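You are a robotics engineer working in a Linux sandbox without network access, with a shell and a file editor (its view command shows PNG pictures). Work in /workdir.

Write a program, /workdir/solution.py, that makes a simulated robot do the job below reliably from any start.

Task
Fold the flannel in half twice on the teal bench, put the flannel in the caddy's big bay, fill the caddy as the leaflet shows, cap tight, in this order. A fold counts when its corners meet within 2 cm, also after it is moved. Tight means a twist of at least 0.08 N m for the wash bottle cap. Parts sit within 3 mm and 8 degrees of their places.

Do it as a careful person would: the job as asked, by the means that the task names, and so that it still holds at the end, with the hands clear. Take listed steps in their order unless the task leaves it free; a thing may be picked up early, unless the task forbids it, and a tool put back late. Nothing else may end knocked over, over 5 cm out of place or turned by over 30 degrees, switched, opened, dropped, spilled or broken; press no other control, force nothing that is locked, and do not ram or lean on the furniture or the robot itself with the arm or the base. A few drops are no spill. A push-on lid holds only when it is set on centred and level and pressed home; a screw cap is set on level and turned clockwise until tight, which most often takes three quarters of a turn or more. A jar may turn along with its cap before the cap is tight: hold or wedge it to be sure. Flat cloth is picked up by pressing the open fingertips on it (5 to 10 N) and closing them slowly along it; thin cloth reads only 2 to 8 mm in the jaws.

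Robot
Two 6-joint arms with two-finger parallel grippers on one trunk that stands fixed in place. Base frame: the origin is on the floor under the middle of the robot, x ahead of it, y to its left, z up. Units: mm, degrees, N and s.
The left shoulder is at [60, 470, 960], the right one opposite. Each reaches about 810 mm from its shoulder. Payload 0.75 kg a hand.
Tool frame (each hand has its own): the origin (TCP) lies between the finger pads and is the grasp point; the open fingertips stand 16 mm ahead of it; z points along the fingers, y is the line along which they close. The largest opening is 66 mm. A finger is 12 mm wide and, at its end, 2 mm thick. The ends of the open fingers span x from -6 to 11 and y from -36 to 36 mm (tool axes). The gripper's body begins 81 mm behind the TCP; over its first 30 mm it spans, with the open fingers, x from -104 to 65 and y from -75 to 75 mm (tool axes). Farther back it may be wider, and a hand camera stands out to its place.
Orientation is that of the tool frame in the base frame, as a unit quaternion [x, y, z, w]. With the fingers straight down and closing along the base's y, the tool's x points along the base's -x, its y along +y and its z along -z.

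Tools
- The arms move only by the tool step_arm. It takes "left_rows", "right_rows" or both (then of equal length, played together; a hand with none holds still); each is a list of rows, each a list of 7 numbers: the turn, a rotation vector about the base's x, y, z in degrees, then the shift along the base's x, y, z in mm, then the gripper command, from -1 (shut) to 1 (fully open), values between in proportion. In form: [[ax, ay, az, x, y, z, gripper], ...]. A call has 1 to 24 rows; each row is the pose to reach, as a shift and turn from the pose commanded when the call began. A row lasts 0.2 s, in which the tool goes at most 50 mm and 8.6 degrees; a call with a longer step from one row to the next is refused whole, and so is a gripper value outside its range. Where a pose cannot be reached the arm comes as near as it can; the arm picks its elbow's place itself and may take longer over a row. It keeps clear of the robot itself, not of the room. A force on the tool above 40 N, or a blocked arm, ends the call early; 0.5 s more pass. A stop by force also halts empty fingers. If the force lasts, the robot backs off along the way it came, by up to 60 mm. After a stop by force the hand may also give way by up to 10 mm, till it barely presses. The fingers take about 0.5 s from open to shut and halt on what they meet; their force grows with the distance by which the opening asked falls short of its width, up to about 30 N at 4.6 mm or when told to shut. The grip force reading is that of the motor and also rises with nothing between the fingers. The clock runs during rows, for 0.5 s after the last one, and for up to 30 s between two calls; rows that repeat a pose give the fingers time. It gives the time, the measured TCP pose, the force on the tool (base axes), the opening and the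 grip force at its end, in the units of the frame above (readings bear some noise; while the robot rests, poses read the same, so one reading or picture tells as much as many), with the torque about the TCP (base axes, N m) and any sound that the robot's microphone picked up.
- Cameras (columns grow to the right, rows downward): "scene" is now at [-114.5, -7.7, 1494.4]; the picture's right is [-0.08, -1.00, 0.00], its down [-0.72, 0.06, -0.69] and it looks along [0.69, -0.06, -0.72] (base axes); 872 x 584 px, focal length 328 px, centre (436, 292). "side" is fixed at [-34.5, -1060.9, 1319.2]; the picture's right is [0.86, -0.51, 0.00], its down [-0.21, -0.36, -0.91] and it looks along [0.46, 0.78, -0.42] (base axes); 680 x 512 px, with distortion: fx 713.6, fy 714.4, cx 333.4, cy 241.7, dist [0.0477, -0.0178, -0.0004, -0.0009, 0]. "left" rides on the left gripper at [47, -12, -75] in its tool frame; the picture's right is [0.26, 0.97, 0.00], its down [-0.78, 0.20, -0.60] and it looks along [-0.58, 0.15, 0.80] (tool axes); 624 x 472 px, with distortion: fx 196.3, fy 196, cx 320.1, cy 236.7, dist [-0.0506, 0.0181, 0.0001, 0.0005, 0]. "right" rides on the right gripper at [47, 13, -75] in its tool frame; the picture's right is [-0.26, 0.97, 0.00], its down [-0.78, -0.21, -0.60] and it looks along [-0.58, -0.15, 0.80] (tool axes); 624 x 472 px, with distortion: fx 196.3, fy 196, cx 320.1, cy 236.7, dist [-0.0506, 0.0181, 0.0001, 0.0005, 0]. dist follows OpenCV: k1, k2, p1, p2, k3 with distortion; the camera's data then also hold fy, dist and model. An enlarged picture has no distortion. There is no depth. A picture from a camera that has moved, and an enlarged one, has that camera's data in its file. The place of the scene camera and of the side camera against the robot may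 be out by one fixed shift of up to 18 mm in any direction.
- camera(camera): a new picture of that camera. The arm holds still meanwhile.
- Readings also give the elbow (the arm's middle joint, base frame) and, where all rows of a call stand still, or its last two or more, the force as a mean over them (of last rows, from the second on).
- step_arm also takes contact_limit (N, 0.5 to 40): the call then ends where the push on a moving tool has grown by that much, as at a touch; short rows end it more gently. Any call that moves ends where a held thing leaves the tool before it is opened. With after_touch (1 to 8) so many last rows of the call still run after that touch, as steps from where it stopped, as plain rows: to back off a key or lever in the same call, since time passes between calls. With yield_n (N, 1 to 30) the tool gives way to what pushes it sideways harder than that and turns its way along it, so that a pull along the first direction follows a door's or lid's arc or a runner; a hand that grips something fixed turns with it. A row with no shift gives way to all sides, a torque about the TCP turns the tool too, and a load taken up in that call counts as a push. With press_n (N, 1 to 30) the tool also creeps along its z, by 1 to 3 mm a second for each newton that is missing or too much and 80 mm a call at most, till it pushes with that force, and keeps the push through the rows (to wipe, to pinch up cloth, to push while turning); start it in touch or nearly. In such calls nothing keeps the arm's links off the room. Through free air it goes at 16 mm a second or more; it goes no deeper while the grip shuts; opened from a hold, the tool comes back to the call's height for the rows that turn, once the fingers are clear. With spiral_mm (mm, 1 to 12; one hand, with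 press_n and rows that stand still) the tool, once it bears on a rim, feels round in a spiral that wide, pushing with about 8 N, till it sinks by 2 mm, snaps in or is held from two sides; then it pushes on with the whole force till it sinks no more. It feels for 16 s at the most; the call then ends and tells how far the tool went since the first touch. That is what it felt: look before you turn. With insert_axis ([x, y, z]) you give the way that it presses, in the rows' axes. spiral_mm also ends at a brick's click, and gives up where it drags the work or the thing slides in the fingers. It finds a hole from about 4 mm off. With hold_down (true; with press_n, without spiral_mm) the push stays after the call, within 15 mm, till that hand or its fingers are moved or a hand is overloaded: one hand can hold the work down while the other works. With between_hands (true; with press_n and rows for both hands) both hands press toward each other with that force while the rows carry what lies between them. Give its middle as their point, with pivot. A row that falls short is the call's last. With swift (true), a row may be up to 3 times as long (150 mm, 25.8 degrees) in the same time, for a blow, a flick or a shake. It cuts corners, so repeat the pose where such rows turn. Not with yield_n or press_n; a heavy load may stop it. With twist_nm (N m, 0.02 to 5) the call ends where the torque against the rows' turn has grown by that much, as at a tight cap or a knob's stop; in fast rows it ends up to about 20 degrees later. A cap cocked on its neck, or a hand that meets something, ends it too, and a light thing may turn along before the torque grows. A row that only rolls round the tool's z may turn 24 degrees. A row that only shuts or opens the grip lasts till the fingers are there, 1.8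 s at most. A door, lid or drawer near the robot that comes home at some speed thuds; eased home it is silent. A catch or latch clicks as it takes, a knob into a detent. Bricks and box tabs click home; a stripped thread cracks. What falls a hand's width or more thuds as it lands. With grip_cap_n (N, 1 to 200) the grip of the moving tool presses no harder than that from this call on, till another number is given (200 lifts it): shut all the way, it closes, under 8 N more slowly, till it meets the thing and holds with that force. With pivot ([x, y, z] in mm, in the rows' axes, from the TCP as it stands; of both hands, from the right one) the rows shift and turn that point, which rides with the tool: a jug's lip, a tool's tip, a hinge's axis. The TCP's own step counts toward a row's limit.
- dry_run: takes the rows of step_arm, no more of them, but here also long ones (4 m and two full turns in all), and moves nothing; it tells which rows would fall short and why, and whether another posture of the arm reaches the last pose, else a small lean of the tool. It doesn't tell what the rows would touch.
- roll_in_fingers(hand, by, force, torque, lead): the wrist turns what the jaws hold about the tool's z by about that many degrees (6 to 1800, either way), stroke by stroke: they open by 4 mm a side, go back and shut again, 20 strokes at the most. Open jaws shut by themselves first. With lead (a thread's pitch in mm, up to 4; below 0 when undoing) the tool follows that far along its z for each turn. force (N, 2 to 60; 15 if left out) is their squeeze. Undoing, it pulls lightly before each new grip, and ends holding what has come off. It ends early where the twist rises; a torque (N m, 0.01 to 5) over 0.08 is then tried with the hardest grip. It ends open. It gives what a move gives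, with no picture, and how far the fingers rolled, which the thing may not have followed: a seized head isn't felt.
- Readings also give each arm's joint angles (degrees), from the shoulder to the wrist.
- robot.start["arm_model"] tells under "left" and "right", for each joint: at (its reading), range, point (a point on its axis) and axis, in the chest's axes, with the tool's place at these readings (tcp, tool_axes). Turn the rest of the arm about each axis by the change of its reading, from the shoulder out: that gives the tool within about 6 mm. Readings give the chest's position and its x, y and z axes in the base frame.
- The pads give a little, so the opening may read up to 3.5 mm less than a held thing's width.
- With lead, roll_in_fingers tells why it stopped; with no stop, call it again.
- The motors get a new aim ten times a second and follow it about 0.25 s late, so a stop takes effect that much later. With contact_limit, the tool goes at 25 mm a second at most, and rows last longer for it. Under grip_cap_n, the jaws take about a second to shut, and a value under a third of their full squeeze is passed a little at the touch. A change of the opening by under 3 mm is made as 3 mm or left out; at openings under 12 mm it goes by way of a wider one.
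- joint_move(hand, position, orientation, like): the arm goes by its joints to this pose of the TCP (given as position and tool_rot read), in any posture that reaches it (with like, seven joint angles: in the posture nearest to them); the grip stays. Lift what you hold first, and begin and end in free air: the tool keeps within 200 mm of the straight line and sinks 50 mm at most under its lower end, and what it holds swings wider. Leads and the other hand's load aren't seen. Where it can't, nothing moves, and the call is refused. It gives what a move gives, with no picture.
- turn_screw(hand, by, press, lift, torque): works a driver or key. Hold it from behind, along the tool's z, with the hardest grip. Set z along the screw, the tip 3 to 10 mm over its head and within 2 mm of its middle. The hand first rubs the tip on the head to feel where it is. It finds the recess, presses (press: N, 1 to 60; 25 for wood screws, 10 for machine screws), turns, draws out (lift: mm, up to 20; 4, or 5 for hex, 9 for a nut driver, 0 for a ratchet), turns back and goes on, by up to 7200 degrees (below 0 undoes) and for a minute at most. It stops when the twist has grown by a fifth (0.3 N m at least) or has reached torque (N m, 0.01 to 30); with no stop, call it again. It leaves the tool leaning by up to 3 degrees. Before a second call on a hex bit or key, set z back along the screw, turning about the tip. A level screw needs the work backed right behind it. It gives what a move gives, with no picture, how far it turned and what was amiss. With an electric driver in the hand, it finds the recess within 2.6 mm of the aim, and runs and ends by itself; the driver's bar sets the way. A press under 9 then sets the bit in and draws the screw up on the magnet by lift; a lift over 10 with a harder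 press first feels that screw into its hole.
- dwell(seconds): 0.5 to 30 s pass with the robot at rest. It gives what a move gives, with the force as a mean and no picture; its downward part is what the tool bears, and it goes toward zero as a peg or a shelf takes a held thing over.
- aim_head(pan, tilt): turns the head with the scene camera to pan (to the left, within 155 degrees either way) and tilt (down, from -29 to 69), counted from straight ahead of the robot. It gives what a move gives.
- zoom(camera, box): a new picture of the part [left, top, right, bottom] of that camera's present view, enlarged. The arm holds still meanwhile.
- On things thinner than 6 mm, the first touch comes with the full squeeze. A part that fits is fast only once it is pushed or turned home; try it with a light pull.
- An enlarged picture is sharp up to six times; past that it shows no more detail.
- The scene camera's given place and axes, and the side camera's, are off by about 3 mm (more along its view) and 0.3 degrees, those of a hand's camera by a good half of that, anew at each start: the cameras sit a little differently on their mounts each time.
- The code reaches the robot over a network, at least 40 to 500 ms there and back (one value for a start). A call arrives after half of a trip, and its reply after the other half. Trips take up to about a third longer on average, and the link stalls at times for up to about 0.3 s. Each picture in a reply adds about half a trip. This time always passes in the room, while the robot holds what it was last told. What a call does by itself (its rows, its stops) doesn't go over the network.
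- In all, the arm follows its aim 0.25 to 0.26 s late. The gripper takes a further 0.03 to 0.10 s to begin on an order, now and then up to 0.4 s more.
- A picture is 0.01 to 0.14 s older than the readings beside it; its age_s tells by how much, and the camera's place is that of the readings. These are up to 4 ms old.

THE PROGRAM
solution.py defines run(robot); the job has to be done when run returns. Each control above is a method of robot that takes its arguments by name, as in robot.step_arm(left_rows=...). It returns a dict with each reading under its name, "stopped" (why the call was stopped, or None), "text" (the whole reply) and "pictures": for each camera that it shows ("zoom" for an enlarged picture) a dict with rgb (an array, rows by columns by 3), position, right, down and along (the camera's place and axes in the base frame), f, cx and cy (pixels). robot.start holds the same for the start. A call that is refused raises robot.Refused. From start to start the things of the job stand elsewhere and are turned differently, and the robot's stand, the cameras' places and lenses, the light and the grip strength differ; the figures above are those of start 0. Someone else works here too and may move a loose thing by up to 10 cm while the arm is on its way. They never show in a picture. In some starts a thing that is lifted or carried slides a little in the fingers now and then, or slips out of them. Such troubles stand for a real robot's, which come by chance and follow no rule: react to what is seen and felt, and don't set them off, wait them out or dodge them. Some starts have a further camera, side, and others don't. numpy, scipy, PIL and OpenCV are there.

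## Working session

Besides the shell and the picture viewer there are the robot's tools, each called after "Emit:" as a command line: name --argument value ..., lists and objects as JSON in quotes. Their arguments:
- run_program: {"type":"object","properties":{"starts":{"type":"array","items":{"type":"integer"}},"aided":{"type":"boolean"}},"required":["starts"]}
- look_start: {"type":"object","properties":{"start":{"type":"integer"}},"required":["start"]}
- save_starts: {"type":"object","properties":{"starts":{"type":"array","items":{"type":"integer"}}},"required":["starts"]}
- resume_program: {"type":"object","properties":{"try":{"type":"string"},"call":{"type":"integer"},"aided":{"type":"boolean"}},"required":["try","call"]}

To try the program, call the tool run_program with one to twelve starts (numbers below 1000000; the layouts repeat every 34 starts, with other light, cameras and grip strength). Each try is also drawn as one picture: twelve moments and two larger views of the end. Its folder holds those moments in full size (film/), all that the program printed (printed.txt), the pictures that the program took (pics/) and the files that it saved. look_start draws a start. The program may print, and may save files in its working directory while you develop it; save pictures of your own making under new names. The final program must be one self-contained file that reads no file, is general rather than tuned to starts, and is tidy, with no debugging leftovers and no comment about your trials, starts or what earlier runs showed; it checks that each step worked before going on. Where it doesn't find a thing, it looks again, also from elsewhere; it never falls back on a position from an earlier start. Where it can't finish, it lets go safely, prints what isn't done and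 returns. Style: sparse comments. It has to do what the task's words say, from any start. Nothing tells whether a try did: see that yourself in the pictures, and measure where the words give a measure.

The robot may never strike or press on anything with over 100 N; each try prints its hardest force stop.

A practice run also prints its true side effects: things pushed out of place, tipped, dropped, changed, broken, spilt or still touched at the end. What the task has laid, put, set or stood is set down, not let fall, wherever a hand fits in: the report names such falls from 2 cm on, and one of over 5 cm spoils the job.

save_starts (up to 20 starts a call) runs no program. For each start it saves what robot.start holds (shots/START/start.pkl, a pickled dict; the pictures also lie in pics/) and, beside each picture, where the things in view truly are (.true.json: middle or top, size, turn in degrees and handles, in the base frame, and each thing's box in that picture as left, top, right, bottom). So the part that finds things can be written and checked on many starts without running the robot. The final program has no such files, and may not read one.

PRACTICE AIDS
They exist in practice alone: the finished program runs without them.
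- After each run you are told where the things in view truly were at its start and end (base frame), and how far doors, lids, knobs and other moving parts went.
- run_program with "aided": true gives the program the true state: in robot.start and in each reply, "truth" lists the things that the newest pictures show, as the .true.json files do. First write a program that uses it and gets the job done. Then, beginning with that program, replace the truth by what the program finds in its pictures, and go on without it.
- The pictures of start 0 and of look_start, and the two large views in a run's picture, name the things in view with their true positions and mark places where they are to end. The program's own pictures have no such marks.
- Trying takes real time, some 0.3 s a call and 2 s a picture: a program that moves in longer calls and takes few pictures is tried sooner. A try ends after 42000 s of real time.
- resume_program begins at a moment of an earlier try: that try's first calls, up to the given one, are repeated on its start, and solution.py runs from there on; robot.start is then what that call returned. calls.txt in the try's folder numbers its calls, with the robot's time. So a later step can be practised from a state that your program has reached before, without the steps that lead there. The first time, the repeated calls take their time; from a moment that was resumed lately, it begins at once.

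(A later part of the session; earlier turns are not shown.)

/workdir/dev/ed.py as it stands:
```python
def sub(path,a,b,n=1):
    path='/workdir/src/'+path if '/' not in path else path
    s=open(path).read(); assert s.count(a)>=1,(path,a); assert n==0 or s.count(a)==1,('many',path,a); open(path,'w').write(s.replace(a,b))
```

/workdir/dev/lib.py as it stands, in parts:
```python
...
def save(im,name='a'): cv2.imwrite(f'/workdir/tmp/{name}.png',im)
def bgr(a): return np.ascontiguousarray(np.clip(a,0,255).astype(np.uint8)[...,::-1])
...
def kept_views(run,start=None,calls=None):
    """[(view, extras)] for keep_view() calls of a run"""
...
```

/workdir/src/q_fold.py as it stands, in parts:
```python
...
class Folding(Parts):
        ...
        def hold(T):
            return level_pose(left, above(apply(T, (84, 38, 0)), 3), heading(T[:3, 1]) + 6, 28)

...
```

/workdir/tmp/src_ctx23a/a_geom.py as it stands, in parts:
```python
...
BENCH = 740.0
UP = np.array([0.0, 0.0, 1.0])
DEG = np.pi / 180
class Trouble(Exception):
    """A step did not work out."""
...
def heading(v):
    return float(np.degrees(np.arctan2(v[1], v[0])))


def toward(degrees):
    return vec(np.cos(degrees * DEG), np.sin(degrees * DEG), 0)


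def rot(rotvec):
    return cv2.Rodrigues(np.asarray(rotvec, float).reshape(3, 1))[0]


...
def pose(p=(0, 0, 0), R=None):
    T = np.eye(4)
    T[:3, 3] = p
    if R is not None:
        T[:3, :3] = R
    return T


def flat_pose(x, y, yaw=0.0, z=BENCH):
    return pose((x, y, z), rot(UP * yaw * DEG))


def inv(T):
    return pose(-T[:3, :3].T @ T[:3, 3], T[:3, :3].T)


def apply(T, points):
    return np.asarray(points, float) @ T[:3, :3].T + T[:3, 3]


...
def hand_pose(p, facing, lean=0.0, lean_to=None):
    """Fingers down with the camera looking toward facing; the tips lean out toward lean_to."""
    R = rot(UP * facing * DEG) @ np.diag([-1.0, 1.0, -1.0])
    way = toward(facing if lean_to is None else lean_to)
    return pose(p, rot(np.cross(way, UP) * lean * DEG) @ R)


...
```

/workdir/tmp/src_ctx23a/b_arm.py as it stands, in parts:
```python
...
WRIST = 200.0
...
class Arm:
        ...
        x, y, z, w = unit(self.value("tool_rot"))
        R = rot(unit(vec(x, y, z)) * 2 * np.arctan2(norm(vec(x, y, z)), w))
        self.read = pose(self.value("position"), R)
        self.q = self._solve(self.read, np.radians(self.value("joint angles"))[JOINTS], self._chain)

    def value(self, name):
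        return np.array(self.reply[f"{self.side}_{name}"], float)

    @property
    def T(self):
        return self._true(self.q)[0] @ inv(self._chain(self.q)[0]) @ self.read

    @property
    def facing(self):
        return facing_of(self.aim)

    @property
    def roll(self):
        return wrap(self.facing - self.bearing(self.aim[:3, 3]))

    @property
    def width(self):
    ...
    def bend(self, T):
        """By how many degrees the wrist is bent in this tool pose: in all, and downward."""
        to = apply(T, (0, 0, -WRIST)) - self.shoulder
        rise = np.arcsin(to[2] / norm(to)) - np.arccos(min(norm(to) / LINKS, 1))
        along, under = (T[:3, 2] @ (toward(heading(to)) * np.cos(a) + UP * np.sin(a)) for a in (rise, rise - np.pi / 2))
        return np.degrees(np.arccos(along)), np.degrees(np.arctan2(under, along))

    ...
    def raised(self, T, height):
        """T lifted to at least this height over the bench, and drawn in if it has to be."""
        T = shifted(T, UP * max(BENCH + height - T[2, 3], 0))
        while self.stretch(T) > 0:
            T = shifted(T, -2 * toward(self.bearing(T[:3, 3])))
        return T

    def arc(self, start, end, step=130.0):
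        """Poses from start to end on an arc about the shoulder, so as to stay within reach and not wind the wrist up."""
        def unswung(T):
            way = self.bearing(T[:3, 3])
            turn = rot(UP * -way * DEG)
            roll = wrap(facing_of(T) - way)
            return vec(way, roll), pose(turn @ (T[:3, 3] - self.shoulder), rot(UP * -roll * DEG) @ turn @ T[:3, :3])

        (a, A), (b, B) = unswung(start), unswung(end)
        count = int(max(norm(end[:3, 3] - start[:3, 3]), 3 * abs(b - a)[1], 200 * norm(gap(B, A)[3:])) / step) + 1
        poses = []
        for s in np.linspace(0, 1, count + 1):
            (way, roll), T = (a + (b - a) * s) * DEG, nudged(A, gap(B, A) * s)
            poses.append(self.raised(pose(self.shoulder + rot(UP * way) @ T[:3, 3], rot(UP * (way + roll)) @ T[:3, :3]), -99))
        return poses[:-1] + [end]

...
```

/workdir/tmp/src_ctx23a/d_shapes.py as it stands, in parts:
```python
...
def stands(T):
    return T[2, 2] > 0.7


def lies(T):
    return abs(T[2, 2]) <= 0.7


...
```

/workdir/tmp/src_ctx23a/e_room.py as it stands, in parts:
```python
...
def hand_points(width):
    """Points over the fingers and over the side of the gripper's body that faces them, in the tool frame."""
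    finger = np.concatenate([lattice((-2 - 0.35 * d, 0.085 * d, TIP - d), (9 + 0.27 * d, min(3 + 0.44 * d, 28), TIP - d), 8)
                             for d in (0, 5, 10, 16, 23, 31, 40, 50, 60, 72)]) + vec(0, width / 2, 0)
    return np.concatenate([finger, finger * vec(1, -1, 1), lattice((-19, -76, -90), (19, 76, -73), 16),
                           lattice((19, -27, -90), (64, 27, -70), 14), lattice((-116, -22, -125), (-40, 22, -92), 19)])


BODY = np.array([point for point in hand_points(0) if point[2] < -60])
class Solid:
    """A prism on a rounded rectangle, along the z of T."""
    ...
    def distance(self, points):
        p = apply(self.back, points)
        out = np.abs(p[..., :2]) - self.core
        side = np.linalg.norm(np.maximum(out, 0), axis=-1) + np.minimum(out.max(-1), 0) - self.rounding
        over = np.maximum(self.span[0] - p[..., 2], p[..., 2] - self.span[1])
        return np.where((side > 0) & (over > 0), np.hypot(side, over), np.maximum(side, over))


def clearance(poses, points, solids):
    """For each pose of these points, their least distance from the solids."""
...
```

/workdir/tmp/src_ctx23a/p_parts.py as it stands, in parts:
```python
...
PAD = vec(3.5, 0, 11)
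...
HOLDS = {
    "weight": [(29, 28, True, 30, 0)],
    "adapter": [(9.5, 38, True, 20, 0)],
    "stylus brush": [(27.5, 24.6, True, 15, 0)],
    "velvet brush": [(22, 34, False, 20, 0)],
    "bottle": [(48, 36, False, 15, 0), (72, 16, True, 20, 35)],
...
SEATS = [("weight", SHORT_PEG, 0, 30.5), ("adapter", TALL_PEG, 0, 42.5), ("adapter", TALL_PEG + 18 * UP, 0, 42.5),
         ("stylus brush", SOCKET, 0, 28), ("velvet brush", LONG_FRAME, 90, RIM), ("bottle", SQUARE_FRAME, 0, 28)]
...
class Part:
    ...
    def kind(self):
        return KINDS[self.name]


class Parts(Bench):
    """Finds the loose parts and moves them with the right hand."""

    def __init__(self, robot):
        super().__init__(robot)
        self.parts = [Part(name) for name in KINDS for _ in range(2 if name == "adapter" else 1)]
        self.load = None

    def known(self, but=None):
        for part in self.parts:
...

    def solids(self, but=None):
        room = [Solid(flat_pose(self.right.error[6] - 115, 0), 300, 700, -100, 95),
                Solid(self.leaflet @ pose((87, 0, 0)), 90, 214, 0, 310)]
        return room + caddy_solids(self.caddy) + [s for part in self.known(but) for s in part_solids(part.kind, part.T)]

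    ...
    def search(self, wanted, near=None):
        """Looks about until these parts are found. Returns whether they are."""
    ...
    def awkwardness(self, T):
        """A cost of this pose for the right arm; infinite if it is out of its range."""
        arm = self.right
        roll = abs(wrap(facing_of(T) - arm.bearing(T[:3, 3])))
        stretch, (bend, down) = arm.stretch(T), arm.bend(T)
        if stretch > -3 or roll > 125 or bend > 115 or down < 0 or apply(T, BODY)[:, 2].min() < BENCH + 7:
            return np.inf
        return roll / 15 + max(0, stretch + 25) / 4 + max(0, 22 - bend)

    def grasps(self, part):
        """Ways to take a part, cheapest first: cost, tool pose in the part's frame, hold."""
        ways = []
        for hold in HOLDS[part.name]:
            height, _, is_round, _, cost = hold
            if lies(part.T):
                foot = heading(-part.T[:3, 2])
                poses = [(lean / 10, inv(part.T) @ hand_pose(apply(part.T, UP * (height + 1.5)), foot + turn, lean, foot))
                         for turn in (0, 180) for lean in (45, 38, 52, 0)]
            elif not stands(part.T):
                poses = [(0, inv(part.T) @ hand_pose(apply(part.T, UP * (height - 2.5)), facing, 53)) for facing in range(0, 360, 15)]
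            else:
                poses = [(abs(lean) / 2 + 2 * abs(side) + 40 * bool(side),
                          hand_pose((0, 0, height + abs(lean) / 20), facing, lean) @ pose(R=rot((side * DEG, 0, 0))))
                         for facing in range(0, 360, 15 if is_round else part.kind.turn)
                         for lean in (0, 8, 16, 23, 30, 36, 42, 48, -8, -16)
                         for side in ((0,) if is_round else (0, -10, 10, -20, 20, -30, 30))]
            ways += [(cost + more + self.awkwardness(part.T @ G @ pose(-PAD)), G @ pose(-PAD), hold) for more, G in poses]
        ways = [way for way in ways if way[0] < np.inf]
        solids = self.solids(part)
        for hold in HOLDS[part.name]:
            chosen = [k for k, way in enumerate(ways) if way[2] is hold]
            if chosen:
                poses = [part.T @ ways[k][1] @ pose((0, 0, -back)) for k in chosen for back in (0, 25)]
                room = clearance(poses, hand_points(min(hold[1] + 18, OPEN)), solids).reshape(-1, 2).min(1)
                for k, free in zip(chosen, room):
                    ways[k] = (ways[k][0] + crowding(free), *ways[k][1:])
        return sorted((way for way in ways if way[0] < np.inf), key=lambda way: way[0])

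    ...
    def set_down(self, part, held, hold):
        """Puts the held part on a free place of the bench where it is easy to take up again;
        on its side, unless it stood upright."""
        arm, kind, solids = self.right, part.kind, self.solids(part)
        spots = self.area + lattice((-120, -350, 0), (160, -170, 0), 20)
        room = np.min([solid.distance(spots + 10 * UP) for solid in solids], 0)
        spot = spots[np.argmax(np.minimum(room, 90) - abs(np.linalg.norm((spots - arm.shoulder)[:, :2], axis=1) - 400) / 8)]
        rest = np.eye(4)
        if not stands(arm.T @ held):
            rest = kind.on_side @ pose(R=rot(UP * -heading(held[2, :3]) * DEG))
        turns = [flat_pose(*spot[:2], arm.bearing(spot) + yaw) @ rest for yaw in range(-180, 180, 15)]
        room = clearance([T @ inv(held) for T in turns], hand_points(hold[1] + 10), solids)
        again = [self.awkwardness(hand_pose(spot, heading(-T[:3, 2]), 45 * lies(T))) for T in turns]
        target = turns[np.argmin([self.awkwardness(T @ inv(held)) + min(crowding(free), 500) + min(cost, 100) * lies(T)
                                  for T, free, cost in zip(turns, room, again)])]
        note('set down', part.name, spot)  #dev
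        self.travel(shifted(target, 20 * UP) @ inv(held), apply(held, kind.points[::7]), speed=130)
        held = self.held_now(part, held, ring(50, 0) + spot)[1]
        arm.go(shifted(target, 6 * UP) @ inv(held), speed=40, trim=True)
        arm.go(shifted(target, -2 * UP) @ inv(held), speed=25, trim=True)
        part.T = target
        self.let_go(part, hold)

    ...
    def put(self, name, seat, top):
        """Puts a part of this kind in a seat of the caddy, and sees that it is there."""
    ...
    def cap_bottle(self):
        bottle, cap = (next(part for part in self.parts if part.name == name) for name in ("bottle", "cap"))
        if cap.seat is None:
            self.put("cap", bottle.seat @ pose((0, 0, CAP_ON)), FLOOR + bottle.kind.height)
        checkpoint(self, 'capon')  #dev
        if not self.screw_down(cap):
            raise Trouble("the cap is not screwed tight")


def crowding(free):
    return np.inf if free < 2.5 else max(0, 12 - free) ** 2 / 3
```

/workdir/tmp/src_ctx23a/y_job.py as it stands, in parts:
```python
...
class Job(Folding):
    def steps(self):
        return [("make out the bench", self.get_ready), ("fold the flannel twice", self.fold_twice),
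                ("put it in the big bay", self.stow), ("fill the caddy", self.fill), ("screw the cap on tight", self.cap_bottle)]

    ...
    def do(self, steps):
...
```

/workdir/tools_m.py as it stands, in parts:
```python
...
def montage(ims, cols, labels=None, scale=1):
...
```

```bash
cd /workdir/dev; cat ../src/d_shapes.py; python3 - <<'EOF'
from lib import *
ims=[];names=[]
for s,calls in ((1,[346,348,361]),(25,[280,282,294]),(21,[371,373,375])):
    for v,k in kept_views(176,s,calls):
        ims.append(cv2.resize(bgr(v.rgb),(420,300),interpolation=cv2.INTER_AREA)); names.append('%d %s'%(s,k['file'][-7:-4]))
        print(s,k['file'][-7:-4],[(t['centre'],t.get('tilt')) for t in k['truth'] if t['name']==('stylus brush' if s!=21 else 'wash bottle cap')])
save(montage(ims,3,names,1.0))
EOF
```

```text
# ---------------------------------------------------------------- the parts: shapes (z from the foot) and colours

END_FOR_END = np.diag([1.0, -1.0, -1.0])


def lathe(*profile):
    return np.concatenate([ring(radius, z, 48) for radius, z in profile])


def block(a, b, low, high, rounding):
    ball = np.concatenate([ring(np.cos(t), np.sin(t), 16) for t in np.linspace(-np.pi / 2, np.pi / 2, 7)])
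    middle, half = vec(0, 0, (low + high) / 2), vec(a, b, (high - low) / 2) - rounding
    signs = box_corners((-1, -1, -1), (1, 1, 1))
    return np.concatenate([middle + half * s + rounding * ball[(ball * s >= -1e-9).all(1)] for s in signs])


class Kind:
    """pieces: convex, top first. skin: those that bear its colour. colour: the bounds of its hue, strength and
    brightness (see tones). turn: after how many degrees it looks the same, 0 if round. label: a gap in the colour.
    rests: on how many of its foot, side and head it may come to rest."""

    def __init__(self, pieces, skin, colour, turn=0, label=0, rests=1):
        self.pieces, self.skin, self.colour = pieces, np.concatenate(pieces[skin]), colour
        self.turn, self.label = turn, label
        self.points = np.concatenate(pieces)
        self.half, self.height = self.points[:, :2].max(0), self.points[:, 2].max()
        self.box = box_corners(np.r_[-self.half, 0], np.r_[self.half, self.height])
        self.middle = UP * (self.skin[:, 2].min() + self.skin[:, 2].max()) / 2
        self.on_side = pose(UP * self.half[1], rot((0, np.pi / 2, 0))) @ pose(-self.middle)
        self.rests = [np.eye(4), self.on_side, pose(UP * self.height, END_FOR_END)][:rests]

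    def either_way(self, T):
        """T, and T turned end for end if the part can rest so."""
        other = T @ pose(2 * self.middle, END_FOR_END)
        other[2, 3] += apply(T, self.points)[:, 2].min() - apply(other, self.points)[:, 2].min()
        return [T, other] if lies(T) or len(self.rests) > 2 else [T]


def stands(T):
    return T[2, 2] > 0.7


def lies(T):
    return abs(T[2, 2]) <= 0.7


def as_level_as(T, guess):
    return nudged(guess, gap(T, guess) * vec(1, 1, 1, 0, 0, 1))


def standing_doubt(kind, T, shift, rise, turn):
    """The root of the covariance of a part's pose that rests on something level."""
    turn = turn if kind.turn or lies(T) else 0.01
    return lever(-T[:3, :3] @ kind.middle) @ np.diag(vec(shift, shift, rise, 0.3 * DEG, 0.3 * DEG, turn * DEG))


KINDS = {
    "bottle": Kind([lathe((5.5, 80), (8, 77), (8, 65)), block(18, 18, 0, 65, 3.8)],
                   slice(1, 2), ((70, 145), (0.2, 2), (-2, 1)), 90, 40, 2),
    "velvet brush": Kind([block(50, 17, 7, 36, 4.8), block(48.5, 15.5, 0, 7.5, 1)],
                         slice(0, 2), ((-36, 14), (0.28, 1.05), (-2, 0.15)), 180),
    "weight": Kind([lathe((13, 36), (14, 35)), lathe((14, 35), (14, 22)), lathe((23.3, 22), (24, 21.3)),
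                    lathe((24, 21.3), (24, 0.7), (23.3, 0))], slice(0, 4), ((-105, -48), (0.4, 4), (-2, 1)), rests=2),
    "stylus brush": Kind([lathe((6.8, 40), (12.3, 35.7), (12.3, 19.8)), lathe((4.65, 19.8), (4.65, 3), (2.8, 0))],
                         slice(0, 1), ((-13, 16), (0.68, 4), (-2, 1)), rests=3),
    "stand": Kind([lathe((5.7, 17)), lathe((20, 17)), lathe((20, 17), (20, 0))],
                  slice(1, 3), ((-50, -24), (0.32, 1.1), (-1.5, 1)), label=14),
    "adapter": Kind([lathe((4.05, 17.7)), lathe((18.5, 18), (19, 17.5)), lathe((19, 17.5), (19, 0))],
                    slice(1, 2), ((-40, 40), (0.14, 0.4), (-0.35, 2)), rests=2),
    "cap": Kind([lathe((12.1, 18), (13.6, 15.3), (13.6, 0))],
                slice(0, 1), ((-40, 40), (0.13, 0.4), (-0.4, 2)), rests=3),
}


def tones(view):
    """Each pixel against the teal bench: the direction and the size of its change in log(R/G) and log(B/G),
    and its change in log(G)."""
    if not hasattr(view, "tones"):
        level = np.log(cv2.GaussianBlur(view.rgb.astype(np.float32), (0, 0), 0.7) + 12)
        t = np.dstack([level[..., 0] - level[..., 1], level[..., 2] - level[..., 1], level[..., 1]])
        some, teal = t[::4, ::4].reshape(-1, 3), vec(-0.22, -0.07, 4.9)
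        bench = some[(np.abs(some - teal) < (0.15, 0.12, 0.5)).all(1)]
        t -= (np.median(bench, 0) if len(bench) > len(some) / 12 else teal).astype(np.float32)
        view.tones = np.degrees(np.arctan2(t[..., 1], t[..., 0])), np.hypot(t[..., 0], t[..., 1]), t[..., 2]
    return view.tones


def coloured(view, colour):
    like = (~view.hidden).astype(np.float32)
    for value, (low, high), edge in zip(tones(view), colour, (6, 0.06, 0.2)):
        like *= np.clip(np.minimum(value - low, high - value) / edge + 0.5, 0, 1)
    return like


def closed(mask, radius):
    pad = int(radius) + 2
    grown = cv2.distanceTransform(np.pad(~mask, pad, constant_values=True).astype(np.uint8), cv2.DIST_L2, 5) <= radius
    return cv2.distanceTransform(grown.astype(np.uint8), cv2.DIST_L2, 5)[pad:-pad, pad:-pad] > radius


def likeness(view, kind, near):
    like = coloured(view, kind.colour)
    if kind.label:
        like = np.maximum(like, closed(cv2.blur(like, (3, 3)) > 0.5, kind.label / 2 * view.scale(near)) & ~view.hidden)
    return like


def outline_of(pieces, view, T, step=4.0):
    """Points on the outlines of convex pieces, each of which hides those after it, with outward normals."""
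    found, covered = [], np.zeros(view.hidden.shape, np.uint8)
    for piece in pieces:
        pixels = np.clip(view.project(apply(T, piece)), -3000, 3000)
        hull = cv2.convexHull(pixels.astype(np.float32), returnPoints=False).ravel()
        loop = np.r_[hull, hull[0]]
        sides = np.diff(pixels[loop], axis=0)
        run = np.r_[0, np.cumsum(np.linalg.norm(sides, axis=1) + 1e-9)]
        count = int(np.clip(run[-1] / step, 16, 400))
        at = np.arange(0.5, count) * run[-1] / count
        local = np.stack([np.interp(at, run, piece[loop, k]) for k in range(3)], 1)
        side = unit(sides[np.searchsorted(run, at) - 1])
        spots = view.project(apply(T, local))
        keep = view.sees(spots) & (view.pick(covered, spots) == 0)
        found.append((local[keep], spots[keep], np.c_[side[:, 1], -side[:, 0]][keep]))
        polygon = pixels[hull].round().astype(np.int32)
        cv2.fillConvexPoly(covered, polygon, 1)
        cv2.polylines(covered, [polygon], True, 1, 3)
    return [np.concatenate(column) for column in zip(*found)]


def seek(view, kind, like, T, root):
    """Draws poses about T (root: the root of their covariance) until the outline parts the kind's colour from
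    the rest. Returns how well it does so, from 0 to 1, and the pose."""
    rng, scale, score = np.random.default_rng(0), view.scale(T[:3, 3]), 0.0
    for shrink, band in ((1, 4.5), (0.5, 3.2), (0.25, 2.2), (0.1, 1.8)):
        local, _, normals = outline_of([kind.skin], view, T, 3 * scale)
        if len(local) < 8:
            return 0.0, T
        draws = rng.normal(size=(500, root.shape[1])) @ root.T * shrink
        draws[0] = 0
        arm = local @ T[:3, :3].T
        swing = np.cross(draws[:, None, 3:], arm)
        pixels = view.project(T[:3, 3] + arm + draws[:, None, :3] + swing + np.cross(draws[:, None, 3:], swing) / 2)
        steps = [normals * max(band * scale, 1.2) * share for share in (0.4, 1)]
        scores = sum((view.pick(like, pixels - d) - view.pick(like, pixels + d)) * view.sees(pixels + d, 0)
                     for d in steps).mean(1) / 2
        score, T = float(scores.max()), nudged(T, draws[scores.argmax()])
    inner = view.project(apply(T, np.concatenate([local + (local.mean(0) - local) * s for s in (0.2, 0.4, 0.6)])))
    seen = view.sees(inner, 0)
    return score * min(1, 1.25 * view.pick(like, inner[seen]).sum() / max(seen.sum(), 1)), T


def fit_part(view, kind, T, cov, guess=None):
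    scale = view.scale(T[:3, 3])
    image = 16 * np.sqrt(cv2.GaussianBlur(view.rgb.astype(np.float32), (0, 0), max(0.6, scale / 5)))

    def edges(view, T):
        nearest_first = kind.pieces if apply(inv(T), view.eye)[2] > kind.middle[2] else kind.pieces[::-1]
        return outline_of(nearest_first, view, T, max(2.0, scale))

    stages = [(edges, image, max(2.0, np.round(2 * reach * scale) / 2), 1.5) for reach in (1.8, 1.2, 0.8, 0.6)]
    return Fit(view, T, cov, stages, guess, near=max(0.8, 0.3 * scale))


def locate(view, kind, guess, root):
    """The best fit of a part about guess (root: the root of its covariance), and how much of its colour is there."""
    like = likeness(view, kind, guess[:3, 3])
    cov = root @ root.T
    fits = [fit_part(view, kind, guess, cov)]
    for width in (0.5, 1.0):
        if max(fit.share for fit in fits) < 0.8:
            fits.append(fit_part(view, kind, seek(view, kind, like, guess, root * width)[1], cov, guess))
    best = max(fits, key=lambda fit: fit.share + 0.04 * (fit is fits[0]))
    return best, seek(view, kind, like, best.T, np.diag(vec(0.3, 0.3, 0.3, 0, 0, 0)))[0]


def spot_parts(view, kind, low, high, rest):
    """Fits of the parts of this kind that seem to rest in this way within these bounds, with their scores."""
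    like = likeness(view, kind, np.r_[np.add(low, high)[:2] / 2, BENCH])
    plan, lying = Plan(low, high, 3.0), lies(rest)
    flat, valid = plan.warp(view, BENCH + apply(rest, kind.middle)[2], cv2.GaussianBlur(like, (0, 0), 1.0))
    size = np.sqrt(apply(rest, kind.skin)[:, :2].max(0).prod()) / 3
    blob = cv2.GaussianBlur(flat * valid, (0, 0), 0.7 * size) - 0.7 * cv2.GaussianBlur(flat * valid, (0, 0), 2 * size)
    peaks = np.argwhere((blob > 0.08) & (blob >= ndimage.maximum_filter(blob, 9)))
    found = []
    for cell in sorted(peaks, key=lambda cell: -blob[tuple(cell)])[:8 if stands(rest) else 3]:
        starts = [flat_pose(*plan.world(cell), yaw) @ rest for yaw in range(0, 180 if lying else kind.turn or 1, 30)]
        hits = [seek(view, kind, like, T, standing_doubt(kind, T, 7, 0, 12)) for T in starts]
        for score, T in sorted(hits, key=lambda hit: -hit[0])[:3 if lying else 1]:
            if score < 0.42 or not view.sees(view.project(apply(T, kind.middle)), 0):
                continue
            for T in kind.either_way(T) if lying else [T]:
                root = standing_doubt(kind, T, 3, 1, 8)
                fit = fit_part(view, kind, T, root @ root.T)
                fit.T = as_level_as(fit.T, T)
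                found.append((score, fit))
    return [(score, fit) for score, fit in found if fit.share > 0.38]
1 346 [([611.0, -253.0, 760.0], 180)]
1 348 [([611.0, -253.0, 760.0], 180)]
1 361 [([442.0, -321.0, 753.0], 91)]
25 280 [([701.0, -379.0, 760.0], 180)]
25 282 [([701.0, -379.0, 760.0], 180)]
25 294 [([456.0, -516.0, 752.0], 91)]
21 371 [([446.0, -265.0, 749.0], 0)]
21 373 [([446.0, -265.0, 749.0], 0)]
21 375 [([446.0, -265.0, 749.0], 0)]
```

View /workdir/tmp/a.png

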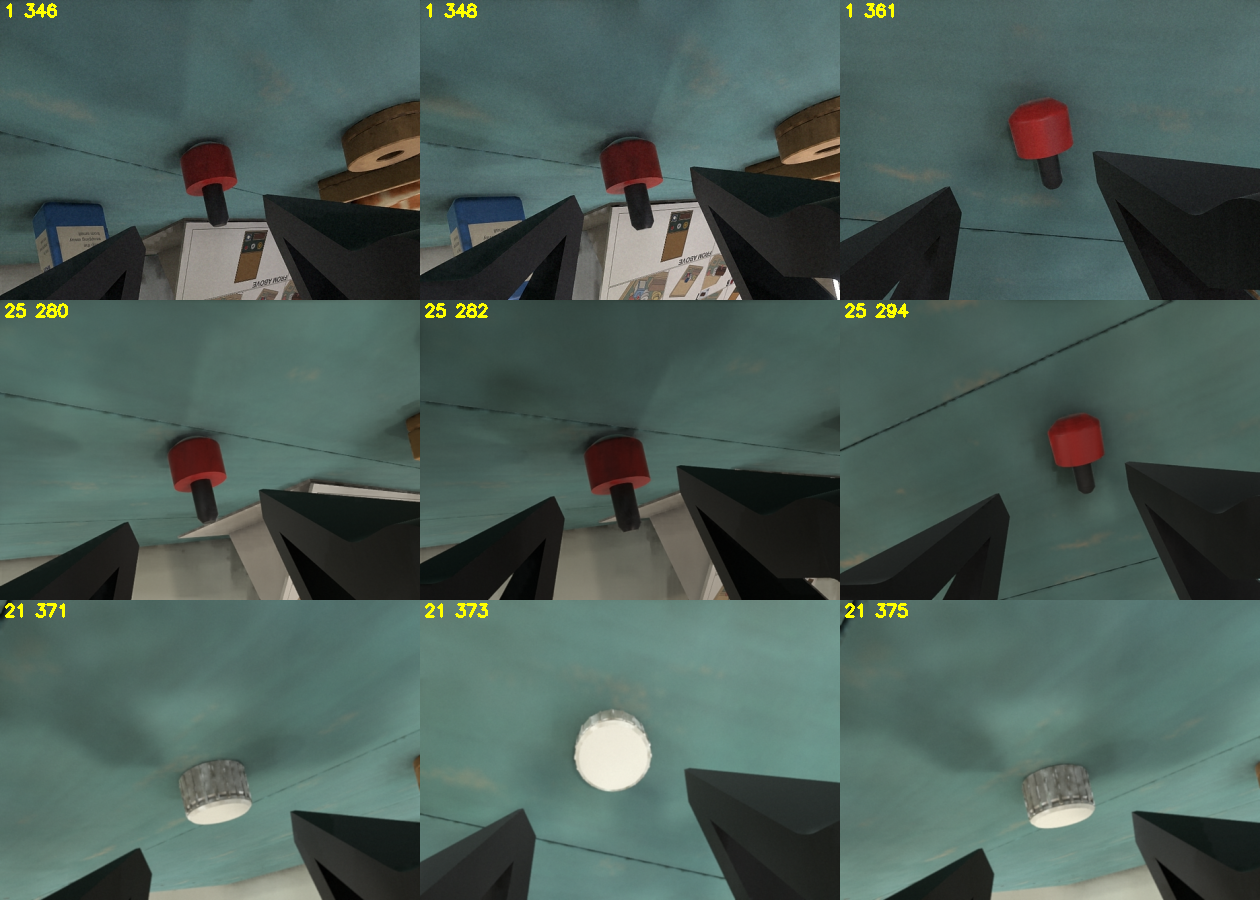

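```bash
cd /workdir; sed -n '/^def hand_pose/,/^class View/p' src/a_geom.py | head -40; cat src/e_room.py src/m_bench.py
```

```text
def hand_pose(p, facing, lean=0.0, lean_to=None):
    """Fingers down with the camera looking toward facing; the tips lean out toward lean_to."""
    R = rot(UP * facing * DEG) @ np.diag([-1.0, 1.0, -1.0])
    way = toward(facing if lean_to is None else lean_to)
    return pose(p, rot(np.cross(way, UP) * lean * DEG) @ R)


def facing_of(T):
    return heading(np.cross(T[:3, 1], UP))


class View:
# ---------------------------------------------------------------- keeping clear

def lattice(low, high, step):
    axes = [np.linspace(a, b, int((b - a) / step + 1.6)) for a, b in zip(low, high)]
    return np.stack(np.meshgrid(*axes), -1).reshape(-1, 3)


def hand_points(width):
    """Points over the fingers and over the side of the gripper's body that faces them, in the tool frame."""
    finger = np.concatenate([lattice((-2 - 0.35 * d, 0.085 * d, TIP - d), (9 + 0.27 * d, min(3 + 0.44 * d, 28), TIP - d), 8)
                             for d in (0, 5, 10, 16, 23, 31, 40, 50, 60, 72)]) + vec(0, width / 2, 0)
    return np.concatenate([finger, finger * vec(1, -1, 1), lattice((-19, -76, -90), (19, 76, -73), 16),
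                           lattice((19, -27, -90), (64, 27, -70), 14), lattice((-116, -22, -125), (-40, 22, -92), 19)])


BODY = np.array([point for point in hand_points(0) if point[2] < -60])


class Solid:
    """A prism on a rounded rectangle, along the z of T."""

    def __init__(self, T, a, b, low, high, rounding=0.0):
        self.back, self.core, self.span, self.rounding = inv(T), vec(a, b) - rounding, (low, high), rounding

    def distance(self, points):
        p = apply(self.back, points)
        out = np.abs(p[..., :2]) - self.core
        side = np.linalg.norm(np.maximum(out, 0), axis=-1) + np.minimum(out.max(-1), 0) - self.rounding
        over = np.maximum(self.span[0] - p[..., 2], p[..., 2] - self.span[1])
        return np.where((side > 0) & (over > 0), np.hypot(side, over), np.maximum(side, over))


def clearance(poses, points, solids):
    """For each pose of these points, their least distance from the solids."""
    poses = np.asarray(poses)
    moved = np.einsum("nij,pj->npi", poses[:, :3, :3], points) + poses[:, None, :3, 3]
    reach = np.linalg.norm(points, axis=1).max() + 30
    least = np.full(len(poses), 30.0)
    for solid in solids:
        near = solid.distance(poses[:, :3, 3]) < reach
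        if near.any():
            least[near] = np.minimum(least[near], solid.distance(moved[near]).min(1))
    return least


def caddy_solids(caddy):
    solids = [Solid(caddy @ pose((low + high) / 2 * vec(1, 1, 0)), *(high - low)[:2] / 2, -20, high[2])
              for low, high in SOLIDS]
    return solids + [Solid(caddy @ pose(at * vec(1, 1, 0)), radius, radius, 0, top, radius)
                     for at, radius, top in ((SHORT_PEG, 3.5, 31), (TALL_PEG, 3.5, 43), (SOCKET, 11.5, 28))]


def part_solids(kind, T):
    solids = []
    for piece in kind.pieces:
        a, b = piece[:, :2].max(0)
        solids.append(Solid(T, a, b, piece[:, 2].min(), piece[:, 2].max(), a if abs(piece[:, :2]).sum(1).max() < 1.5 * a
                            and abs(a - b) < 1 else 2))
    return solids


PAGE = box_corners((0, -210, 0), (0, 210, 297))


def spot_leaflet(view, caddy):
    """The pose of the page that leans behind the caddy, counted from the middle of its foot; None if it does not show."""
    plan = Plan(caddy[:2, 3] + (170, -300), caddy[:2, 3] + (400, 300), 3.0)
    _, strength, light = (plan.warp(view, BENCH, tone)[0] for tone in tones(view))
    white = ndimage.binary_opening(closed((light > 0) & (strength > 0.12) & (strength < 0.45), 2), iterations=2)
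    labels, count = ndimage.label(white)
    sizes = ndimage.sum(white, labels, range(count + 1))
    if sizes.max() < 1000:
        return None
    points = plan.xy[labels == sizes.argmax()]
    foot = np.array([points[points[:, 1] == y].min(0) for y in np.unique(points[:, 1])])
    lines = [(np.sum(np.abs(foot @ toward(yaw)[:2] - near) < 4), yaw, near) for yaw in range(-20, 21)
             for near in [np.percentile(foot @ toward(yaw)[:2], 15) + 1]]
    _, yaw, near = max(lines)
    turn = flat_pose(0, 0, yaw)
    local = points @ turn[:2, :2]
    end = local[local[:, 0] < near + 20, 1].min()
    return turn @ pose((near, end + 210, 0), rot((0, 27 * DEG, 0)))
# ---------------------------------------------------------------- getting to know the bench

class Bench:
    """The two arms and the scene camera, brought into one frame by way of the caddy."""

    def __init__(self, robot):
        self.robot = robot
        self.hands = self.left, self.right = Arm(robot, "left"), Arm(robot, "right")
        self.scene_fix = np.eye(4)
        self.caddy = self.area = self.leaflet = None

    def scene(self, around=None):
        """A scene picture, enlarged about these points if any are given."""
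        if around is None:
            view = self.wide = View(self.robot.camera(camera="scene")["pictures"]["scene"])
        else:
            self.wide.T = self.scene_fix @ self.wide.told
            view = View(self.robot.zoom(camera="scene", box=self.wide.box_about(around))["pictures"]["zoom"])
        view.T = self.scene_fix @ view.told
        return view

    def rise(self, arm, height):
        for _ in range(3):
            with suppress(Stopped):
                if arm.aim[2, 3] < BENCH + height - 10:
                    arm.go(arm.raised(arm.aim, height))
            arm.sync()

    def park(self, arm):
        side = np.sign(arm.shoulder[1])
        target = hand_pose(arm.shoulder + vec(270, -20 * side, 80), 0)
        self.rise(arm, 170)
        if norm(gap(target, arm.T)[:3]) > 40:
            arm.swing(target)

    def park_both(self):
        for arm in self.hands:
            self.park(arm)

    def find_caddy(self):
        """Finds the caddy with the scene camera; the first sight of it fixes that camera's place."""
        self.park_both()
        for pan, tilt in ((-4, 49), (-4, 58), (-25, 49), (20, 49), (-4, 40)):
            first = self.caddy is None
            doubt = vec(12, 12, 11, 0.35 * DEG, 0.35 * DEG, 2 * DEG) if first else vec(8, 8, 1, 0.2 * DEG, 0.2 * DEG, 2 * DEG)
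            self.robot.aim_head(pan=pan, tilt=tilt)
            score, rough = spot_caddy(self.scene())
            if score < 0.25:
                continue
            fit = fit_caddy(self.scene(apply(rough, OUTLINE * 1.12)), rough, np.diag(doubt ** 2))
            note('survey', score, fit.share, fit.count, fit.T[:3, 3], rotvec_of(fit.T[:3, :3]) / DEG)  #dev
            if fit.share > (0.55 if first else 0.4):
                self.caddy = flat_pose(*fit.T[:2, 3], heading(fit.T[:3, 0]))
                if first:
                    self.scene_fix, self.area = self.caddy @ inv(fit.T), self.caddy[:3, 3].copy()
                    self.wide.T = self.scene_fix @ self.wide.told
                if self.leaflet is None:
                    self.leaflet = spot_leaflet(self.wide, self.caddy)
                if self.leaflet is not None:
                    return
        raise Trouble("the caddy and its leaflet were not found")

    def follow_caddy(self, view):
        """Brings the caddy's place up to date from a scene view, or else looks for it anew."""
        fit = fit_caddy(view, self.caddy, np.diag(vec(4, 4, 1, 0.2 * DEG, 0.2 * DEG, 1.5 * DEG) ** 2))
        note('follow', fit.share, fit.count, gap(fit.T, self.caddy) / vec(1, 1, 1, DEG, DEG, DEG))  #dev
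        if fit.share < 0.55:
            return self.find_caddy()
        self.caddy = flat_pose(*fit.T[:2, 3], heading(fit.T[:3, 0]))

    def sight(self, arm, view):
        """Corrects an arm's model, and the view, by the caddy in its picture."""
        M = lever(self.caddy[:3, 3] - view.eye)
        fit = fit_caddy(view, self.caddy, M @ arm.camera_cov() @ M.T)
        camera = self.caddy @ inv(fit.T) @ view.T
        note('sight', arm.side, fit.share, fit.count, gap(camera, view.T) / vec(1, 1, 1, DEG, DEG, DEG))  #dev
        if fit.share < 0.55 or fit.count < 120:
            return False
        M = lever(view.eye - self.caddy[:3, 3])
        arm.learn(camera, M @ np.linalg.inv(fit.info + 1e-6 * np.eye(6)) @ M.T)
        view.T = camera
        return True

    def calibrate(self, arm):
        middle = apply(self.caddy, (-30, 0, 0))
        way, far = arm.bearing(middle), norm((middle - arm.shoulder)[:2])
        good = 0
        for swing, back, height, turn, lean in ((0, 140, 190, 0, 0), (16, 170, 140, 25, 0), (-16, 60, 140, -25, 20),
                                                (0, 230, 130, 0, 25), (8, 40, 150, 45, -8), (-8, 120, 220, -10, 0)):
            p = arm.shoulder + toward(way + swing) * min(far - back, 540 + 2 * lean)
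            p[2] = BENCH + height
            facing = heading(middle - p)
            arm.swing(hand_pose(p, way + np.clip(wrap(facing - way) + turn, -70, 70), lean, way + swing))
            view = arm.look()
            arm.find_fingers(view)
            good += self.sight(arm, view)
            if good == 5:
                break
        return good >= 3

    def get_ready(self):
        self.find_caddy()
        for arm in self.hands:
            for _ in range(3):
                if self.calibrate(arm):
                    break
                self.find_caddy()
            else:
                raise Trouble(f"the {arm.side} hand could not make out the caddy")
            self.park(arm)
        checkpoint(self, 'cal')  #dev
```

```bash
cd /workdir/runs; grep -h "STOP " */notes.txt | sed 's/^\[[0-9]* [0-9]*s\] //; s/[0-9.]\+/N/g' | cut -c1-90 | sort | uniq -c | sort -rn | head; echo; grep -l "^.*pick " */notes.txt | wc -l; python3 - <<'EOF'
import glob,re
seen=set()
for f in sorted(glob.glob('*/notes.txt')):
    L=open(f).read().split('\n'); s=f.split('/')[0]
    part=None
    for i,l in enumerate(L):
        m=re.search(r'\] pick (\w+)',l)
        if m: part=m[1]
        if part and 'STOP' in l and re.search('slip|left the|leaves|lost|out of the',l):
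            nxt=[x[x.index(']')+1:].strip()[:95] for x in L[i+1:i+12] if 'stock '+part in x or 'TROUBLE' in x][:1]
            print(s,part,l[:12],nxt)
EOF
```

```text
    108 STOP stopped in row N (right hand): the torque grew by the amount asked; the commanded pos
     46 STOP stopped in row N (right hand): the held thing left the tool; the commanded pose is no
     30 STOP stopped in row N (left hand): the held thing left the tool; the commanded pose is now
      6 STOP the twist at the wrist rose to the torque asked for
      4 STOP stopped in row N (left hand): the force on the tool passed its limit at N N (the read
      4 STOP stopped in row N (left hand): the arm was blocked; the commanded pose is now the meas
      1 STOP the jaws are shut, and hold nothing
      1 STOP it turns too hard, or the strokes slip, at about N N m
      1 PROBE dx-N WN NN inN leanN off(-N,N) hN fN | wN -N/N wN -N/N STOP wN N/N wN N/N hN fN | ba

63
036_start6 weight [29 52s] STO ['TROUBLE stopped in row 4 (right hand): the held thing left the tool; the commanded pose is now ']
036_start6 weight [29 52s] STO ['TROUBLE stopped in row 4 (right hand): the held thing left the tool; the commanded pose is now ']
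036_start7 adapter [70 101s] ST ['TROUBLE stopped in row 4 (right hand): the held thing left the tool; the commanded pose is now ']
036_start7 adapter [70 101s] ST ['TROUBLE stopped in row 4 (right hand): the held thing left the tool; the commanded pose is now ']
040_start7 velvet [100 140s] S ['stock velvet brush 0.58 0.63 128 [ 259.45 -209.35  739.82] [0.   0.01 1.  ]']
040_start7 velvet [100 140s] S ['stock velvet brush 0.58 0.63 128 [ 259.45 -209.35  739.82] [0.   0.01 1.  ]']
058_start7 bottle [319 534s] S ['stock bottle 0.74 0.89 138 [ 365.63 -238.84  758.27] [-0.85  0.52 -0.  ]']
058_start7 bottle [319 534s] S ['stock bottle 0.74 0.89 138 [ 365.63 -238.84  758.27] [-0.85  0.52 -0.  ]']
103_start40 weight [42 79s] STO ['stock weight 0.81 0.79 124 [ 492.95 -354.02  738.64] [-0.  0.  1.]']
103_start40 weight [42 79s] STO ['stock weight 0.81 0.79 124 [ 492.95 -354.02  738.64] [-0.  0.  1.]']
104_start35 velvet [323 573s] S ['stock velvet brush 0.59 0.60 109 [ 333.36 -198.55  739.06] [-0. -0.  1.]']
104_start35 velvet [323 573s] S ['stock velvet brush 0.59 0.60 109 [ 333.36 -198.55  739.06] [-0. -0.  1.]']
104_start35 velvet [337 592s] S ['stock velvet brush 0.57 0.67 112 [ 334.37 -198.91  739.8 ] [0.01 0.   1.  ]']
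104_start35 velvet [337 592s] S ['stock velvet brush 0.57 0.67 112 [ 334.37 -198.91  739.8 ] [0.01 0.   1.  ]']
104_start35 velvet [1019 1424s] ['stock velvet brush 0.81 0.61 113 [ 461.76 -413.56  739.87] [-0.01  0.    1.  ]']
104_start35 velvet [1019 1424s] ['stock velvet brush 0.81 0.61 113 [ 461.76 -413.56  739.87] [-0.01  0.    1.  ]']
104_start61 weight [216 424s] S ['stock weight 0.58 0.63 145 [ 526.58 -336.84  738.44] [-0.    0.01  1.  ]']
104_start61 weight [216 424s] S ['stock weight 0.58 0.63 145 [ 526.58 -336.84  738.44] [-0.    0.01  1.  ]']
104_start62 adapter [268 510s] S ['stock adapter 0.90 0.87 90 [ 574.89 -467.39  739.72] [ 0.01 -0.    1.  ]']
104_start62 adapter [268 510s] S ['stock adapter 0.90 0.87 90 [ 574.89 -467.39  739.72] [ 0.01 -0.    1.  ]']
162_start12 adapter [312 655s] S ['stock adapter 0.91 0.84 70 [ 587.04 -168.69  739.84] [-0.01  0.01  1.  ]']
162_start12 adapter [312 655s] S ['stock adapter 0.91 0.84 70 [ 587.04 -168.69  739.84] [-0.01  0.01  1.  ]']
162_start27 velvet [342 644s] S []
162_start27 velvet [342 644s] S []
```

```bash
cd /workdir/dev; cat > /tmp/e.py <<'EOF'
from ed import sub
sub('p_parts.py', '''        for hold in HOLDS[part.name]:
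            height, _, is_round, _, cost = hold
            if lies(part.T):
                foot = heading(-part.T[:3, 2])
                poses = [(lean / 10, inv(part.T) @ hand_pose(apply(part.T, UP * (height + 1.5)), foot + turn, lean, foot))
                         for turn in (0, 180) for lean in (45, 38, 52, 0)]
            elif not stands(part.T):
                poses = [(0, inv(part.T) @ hand_pose(apply(part.T, UP * (height - 2.5)), facing, 53)) for facing in range(0, 360, 15)]
            else:
                poses = [(abs(lean) / 2 + 2 * abs(side) + 40 * bool(side),
                          hand_pose((0, 0, height + abs(lean) / 20), facing, lean) @ pose(R=rot((side * DEG, 0, 0))))
                         for facing in range(0, 360, 15 if is_round else part.kind.turn)
                         for lean in (0, 8, 16, 23, 30, 36, 42, 48, -8, -16)
                         for side in ((0,) if is_round else (0, -10, 10, -20, 20, -30, 30))]
            ways += [(cost + more + self.awkwardness(part.T @ G @ pose(-PAD)), G @ pose(-PAD), hold) for more, G in poses]
''', '''        for hold in HOLDS[part.name]:
            ways += [(hold[4] + cost + self.awkwardness(T), inv(part.T) @ T, hold) for cost, T in grips(part.kind, part.T, hold)]
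''')
sub('p_parts.py', '''class Parts(Bench):
''', '''def grips(kind, T, hold):
    """The tool poses that give this hold of a part at T, each with a cost.
    A part that has fallen over is best taken aslant, so that the hand can right it."""
    height, _, is_round = hold[:3]
    if lies(T):
        foot = heading(-T[:3, 2])
        poses = [(abs(lean - 50) / 3, side, hand_pose(apply(T, UP * (height + 1.5)) + UP * abs(side) / 8, foot + turn, lean, foot))
                 for turn in (0, 180) for lean in (50, 43, 20, 0, -20, -40) for side in (0, -12, 12, -24, 24)]
    elif not stands(T):
        poses = [(53 - lean, 0, hand_pose(apply(T, UP * (height - 2.5)), facing, lean))
                 for facing in range(0, 360, 15) for lean in (53, 45)]
    else:
        poses = [(abs(lean) / 2, side, T @ hand_pose((0, 0, height + abs(lean) / 20), facing, lean))
                 for facing in range(0, 360, 15 if is_round else kind.turn)
                 for lean in (0, 8, 16, 23, 30, 36, 42, 48, -8, -16)
                 for side in ((0,) if is_round else (0, -10, 10, -20, 20, -30, 30))]
    return [(cost + 2 * abs(side) + 40 * bool(side), P @ pose(R=rot((side * DEG, 0, 0))) @ pose(-PAD)) for cost, side, P in poses]


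def crowding(free):
    return np.inf if free < 2.5 else max(0, 12 - free) ** 2 / 3


class Parts(Bench):
''')
sub('p_parts.py', '''            raise Trouble("the cap is not screwed tight")


def crowding(free):
    return np.inf if free < 2.5 else max(0, 12 - free) ** 2 / 3
''', '''            raise Trouble("the cap is not screwed tight")
''')
sub('p_parts.py', '''        room = [Solid(flat_pose(self.right.error[6] - 115, 0), 300, 700, -100, 95),
                Solid(self.leaflet @ pose((87, 0, 0)), 90, 214, 0, 310)]
''', '''        room = [self.trunk, Solid(self.leaflet @ pose((87, 0, 0)), 90, 214, 0, 310)]
''')
sub('p_parts.py', '''    def solids(self, but=None):
''', '''    @property
    def trunk(self):
        return Solid(flat_pose(self.right.error[6] - 115, 0), 300, 700, -100, 95)

    def solids(self, but=None):
''')
sub('p_parts.py', '''        if stretch > -3 or roll > 125 or bend > 115 or down < 0 or apply(T, BODY)[:, 2].min() < BENCH + 7:
            return np.inf
''', '''        cramped = apply(T, BODY)[:, 2].min() < BENCH + 7 or self.trunk.distance(apply(T, (0, 0, -WRIST))) < 95
        if stretch > -3 or roll > 125 or bend > 115 or down < 0 or cramped:
            return np.inf
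''')
sub('p_parts.py', '''        again = [self.awkwardness(hand_pose(spot, heading(-T[:3, 2]), 45 * lies(T))) for T in turns]
        target = turns[np.argmin([self.awkwardness(T @ inv(held)) + min(crowding(free), 500) + min(cost, 100) * lies(T)
                                  for T, free, cost in zip(turns, room, again)])]
''', '''        again = [grips(kind, T, hold)[0][1] if lies(T) else T @ inv(held) for T in turns]
        more = clearance(again, hand_points(hold[1] + 18), solids)
        target = turns[np.argmin([self.awkwardness(T @ inv(held)) + min(crowding(free), 500) + min(self.awkwardness(P) + crowding(then), 100)
                                  for T, free, P, then in zip(turns, room, again, more)])]
''')
sub('b_arm.py', '''            poses.append(self.raised(pose(self.shoulder + rot(UP * way) @ T[:3, 3], rot(UP * (way + roll)) @ T[:3, :3]), -99))
''', '''            T = pose(self.shoulder + rot(UP * way) @ T[:3, 3], rot(UP * (way + roll)) @ T[:3, :3])
            while self.bend(T)[1] < least:
                T[:3, :3] = rot(toward(way / DEG + 90) * 2 * DEG) @ T[:3, :3]
            poses.append(self.raised(T, -99))
''')
sub('b_arm.py', '''        poses = []
        for s in np.linspace(0, 1, count + 1):''', '''        poses, least = [], min(20, self.bend(start)[1] - 1, self.bend(end)[1] - 1)
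        for s in np.linspace(0, 1, count + 1):''')
sub('b_arm.py', '''so as to stay within reach and not wind the wrist up."""''', '''so as to stay within reach and not wind or flip the wrist."""''')
EOF
python3 - < /tmp/e.py; cd ..; cat exp/parts.py; cat > exp/fill.py <<'EOF'
def experiment(job):
    job.do(job.steps()[3:])
EOF
cat > exp/one.py <<'EOF'
def experiment(job):
    name, at, yaw, top = SEATS[sum(part.seat is not None for part in job.parts)]
    job.put(name, pose(at) @ flat_pose(0, 0, yaw, 0), top)
EOF
./build.py exp/one.py runs/176_start1/ck_part3.pkl
```

```text
def experiment(job):
    steps = job.steps()
    job.do(steps[job.caddy is not None:1] + steps[3:])
resume at call 340
2274 lines
```

Emit:
resume_program --try "176_start1" --call 340 --aided true

```text
start 1: the program ran to its end; ended at 771 s after 39 calls; force stops 0; side effects: none; picture: runs/177_start1/film.png
truly, at the start (base frame, mm): flannel middle [464.0, 303.0, 741.0], its own corners [[309.0, 461.0, 741.0], [306.0, 159.0, 741.0], [610.0, 150.0, 741.0], [613.0, 453.0, 743.0]], 100% lying open; teal bench top [570.0, 130.0, 740.0], turned -90.0 degrees; caddy's big bay top [501.0, -20.0, 748.0], turned -90.0 degrees; velvet record brush middle [295.0, -239.0, 758.0], turned -92.0 degrees; record wash bottle middle [713.0, -272.0, 780.0], turned -80.0 degrees; record weight middle [364.0, -228.0, 758.0], turned 132.0 degrees; spindle adapter middle [444.0, -363.0, 749.0], turned 64.0 degrees; spindle adapter middle [470.0, -269.0, 749.0], turned 37.0 degrees; stylus brush middle [531.0, -256.0, 760.0], turned 161.0 degrees; wash bottle cap middle [359.0, -161.0, 749.0], turned -168.0 degrees; brush stand middle [545.0, -185.0, 749.0], turned 180.0 degrees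; record care caddy middle [435.0, -20.0, 761.0], turned -90.0 degrees
truly, at the end (base frame, mm): flannel middle [524.0, 12.0, 754.0], its own corners [[593.0, 74.0, 749.0], [588.0, 76.0, 751.0], [589.0, 75.0, 749.0], [593.0, 74.0, 751.0]], 25% lying open; teal bench top [570.0, 130.0, 740.0], turned -90.0 degrees; caddy's big bay top [502.0, -20.0, 748.0], turned -90.0 degrees; velvet record brush middle [295.0, -239.0, 758.0], turned -92.0 degrees; record wash bottle middle [713.0, -272.0, 780.0], turned -80.0 degrees; record weight middle [367.0, 41.0, 772.0], turned 147.0 degrees; spindle adapter middle [368.0, -23.0, 781.0], turned 109.0 degrees; spindle adapter middle [367.0, -23.0, 763.0], turned 67.0 degrees; stylus brush middle [373.0, -84.0, 774.0], turned -168.0 degrees; wash bottle cap middle [359.0, -161.0, 749.0], turned -168.0 degrees; record care caddy middle [435.0, -20.0, 761.0], turned -90.0 degrees; brush stand middle [545.0, -185.0, 749.0], turned 180.0 degrees; leaflet middle [770.0, 61.0, 873.0], turned -81.0 degrees
```

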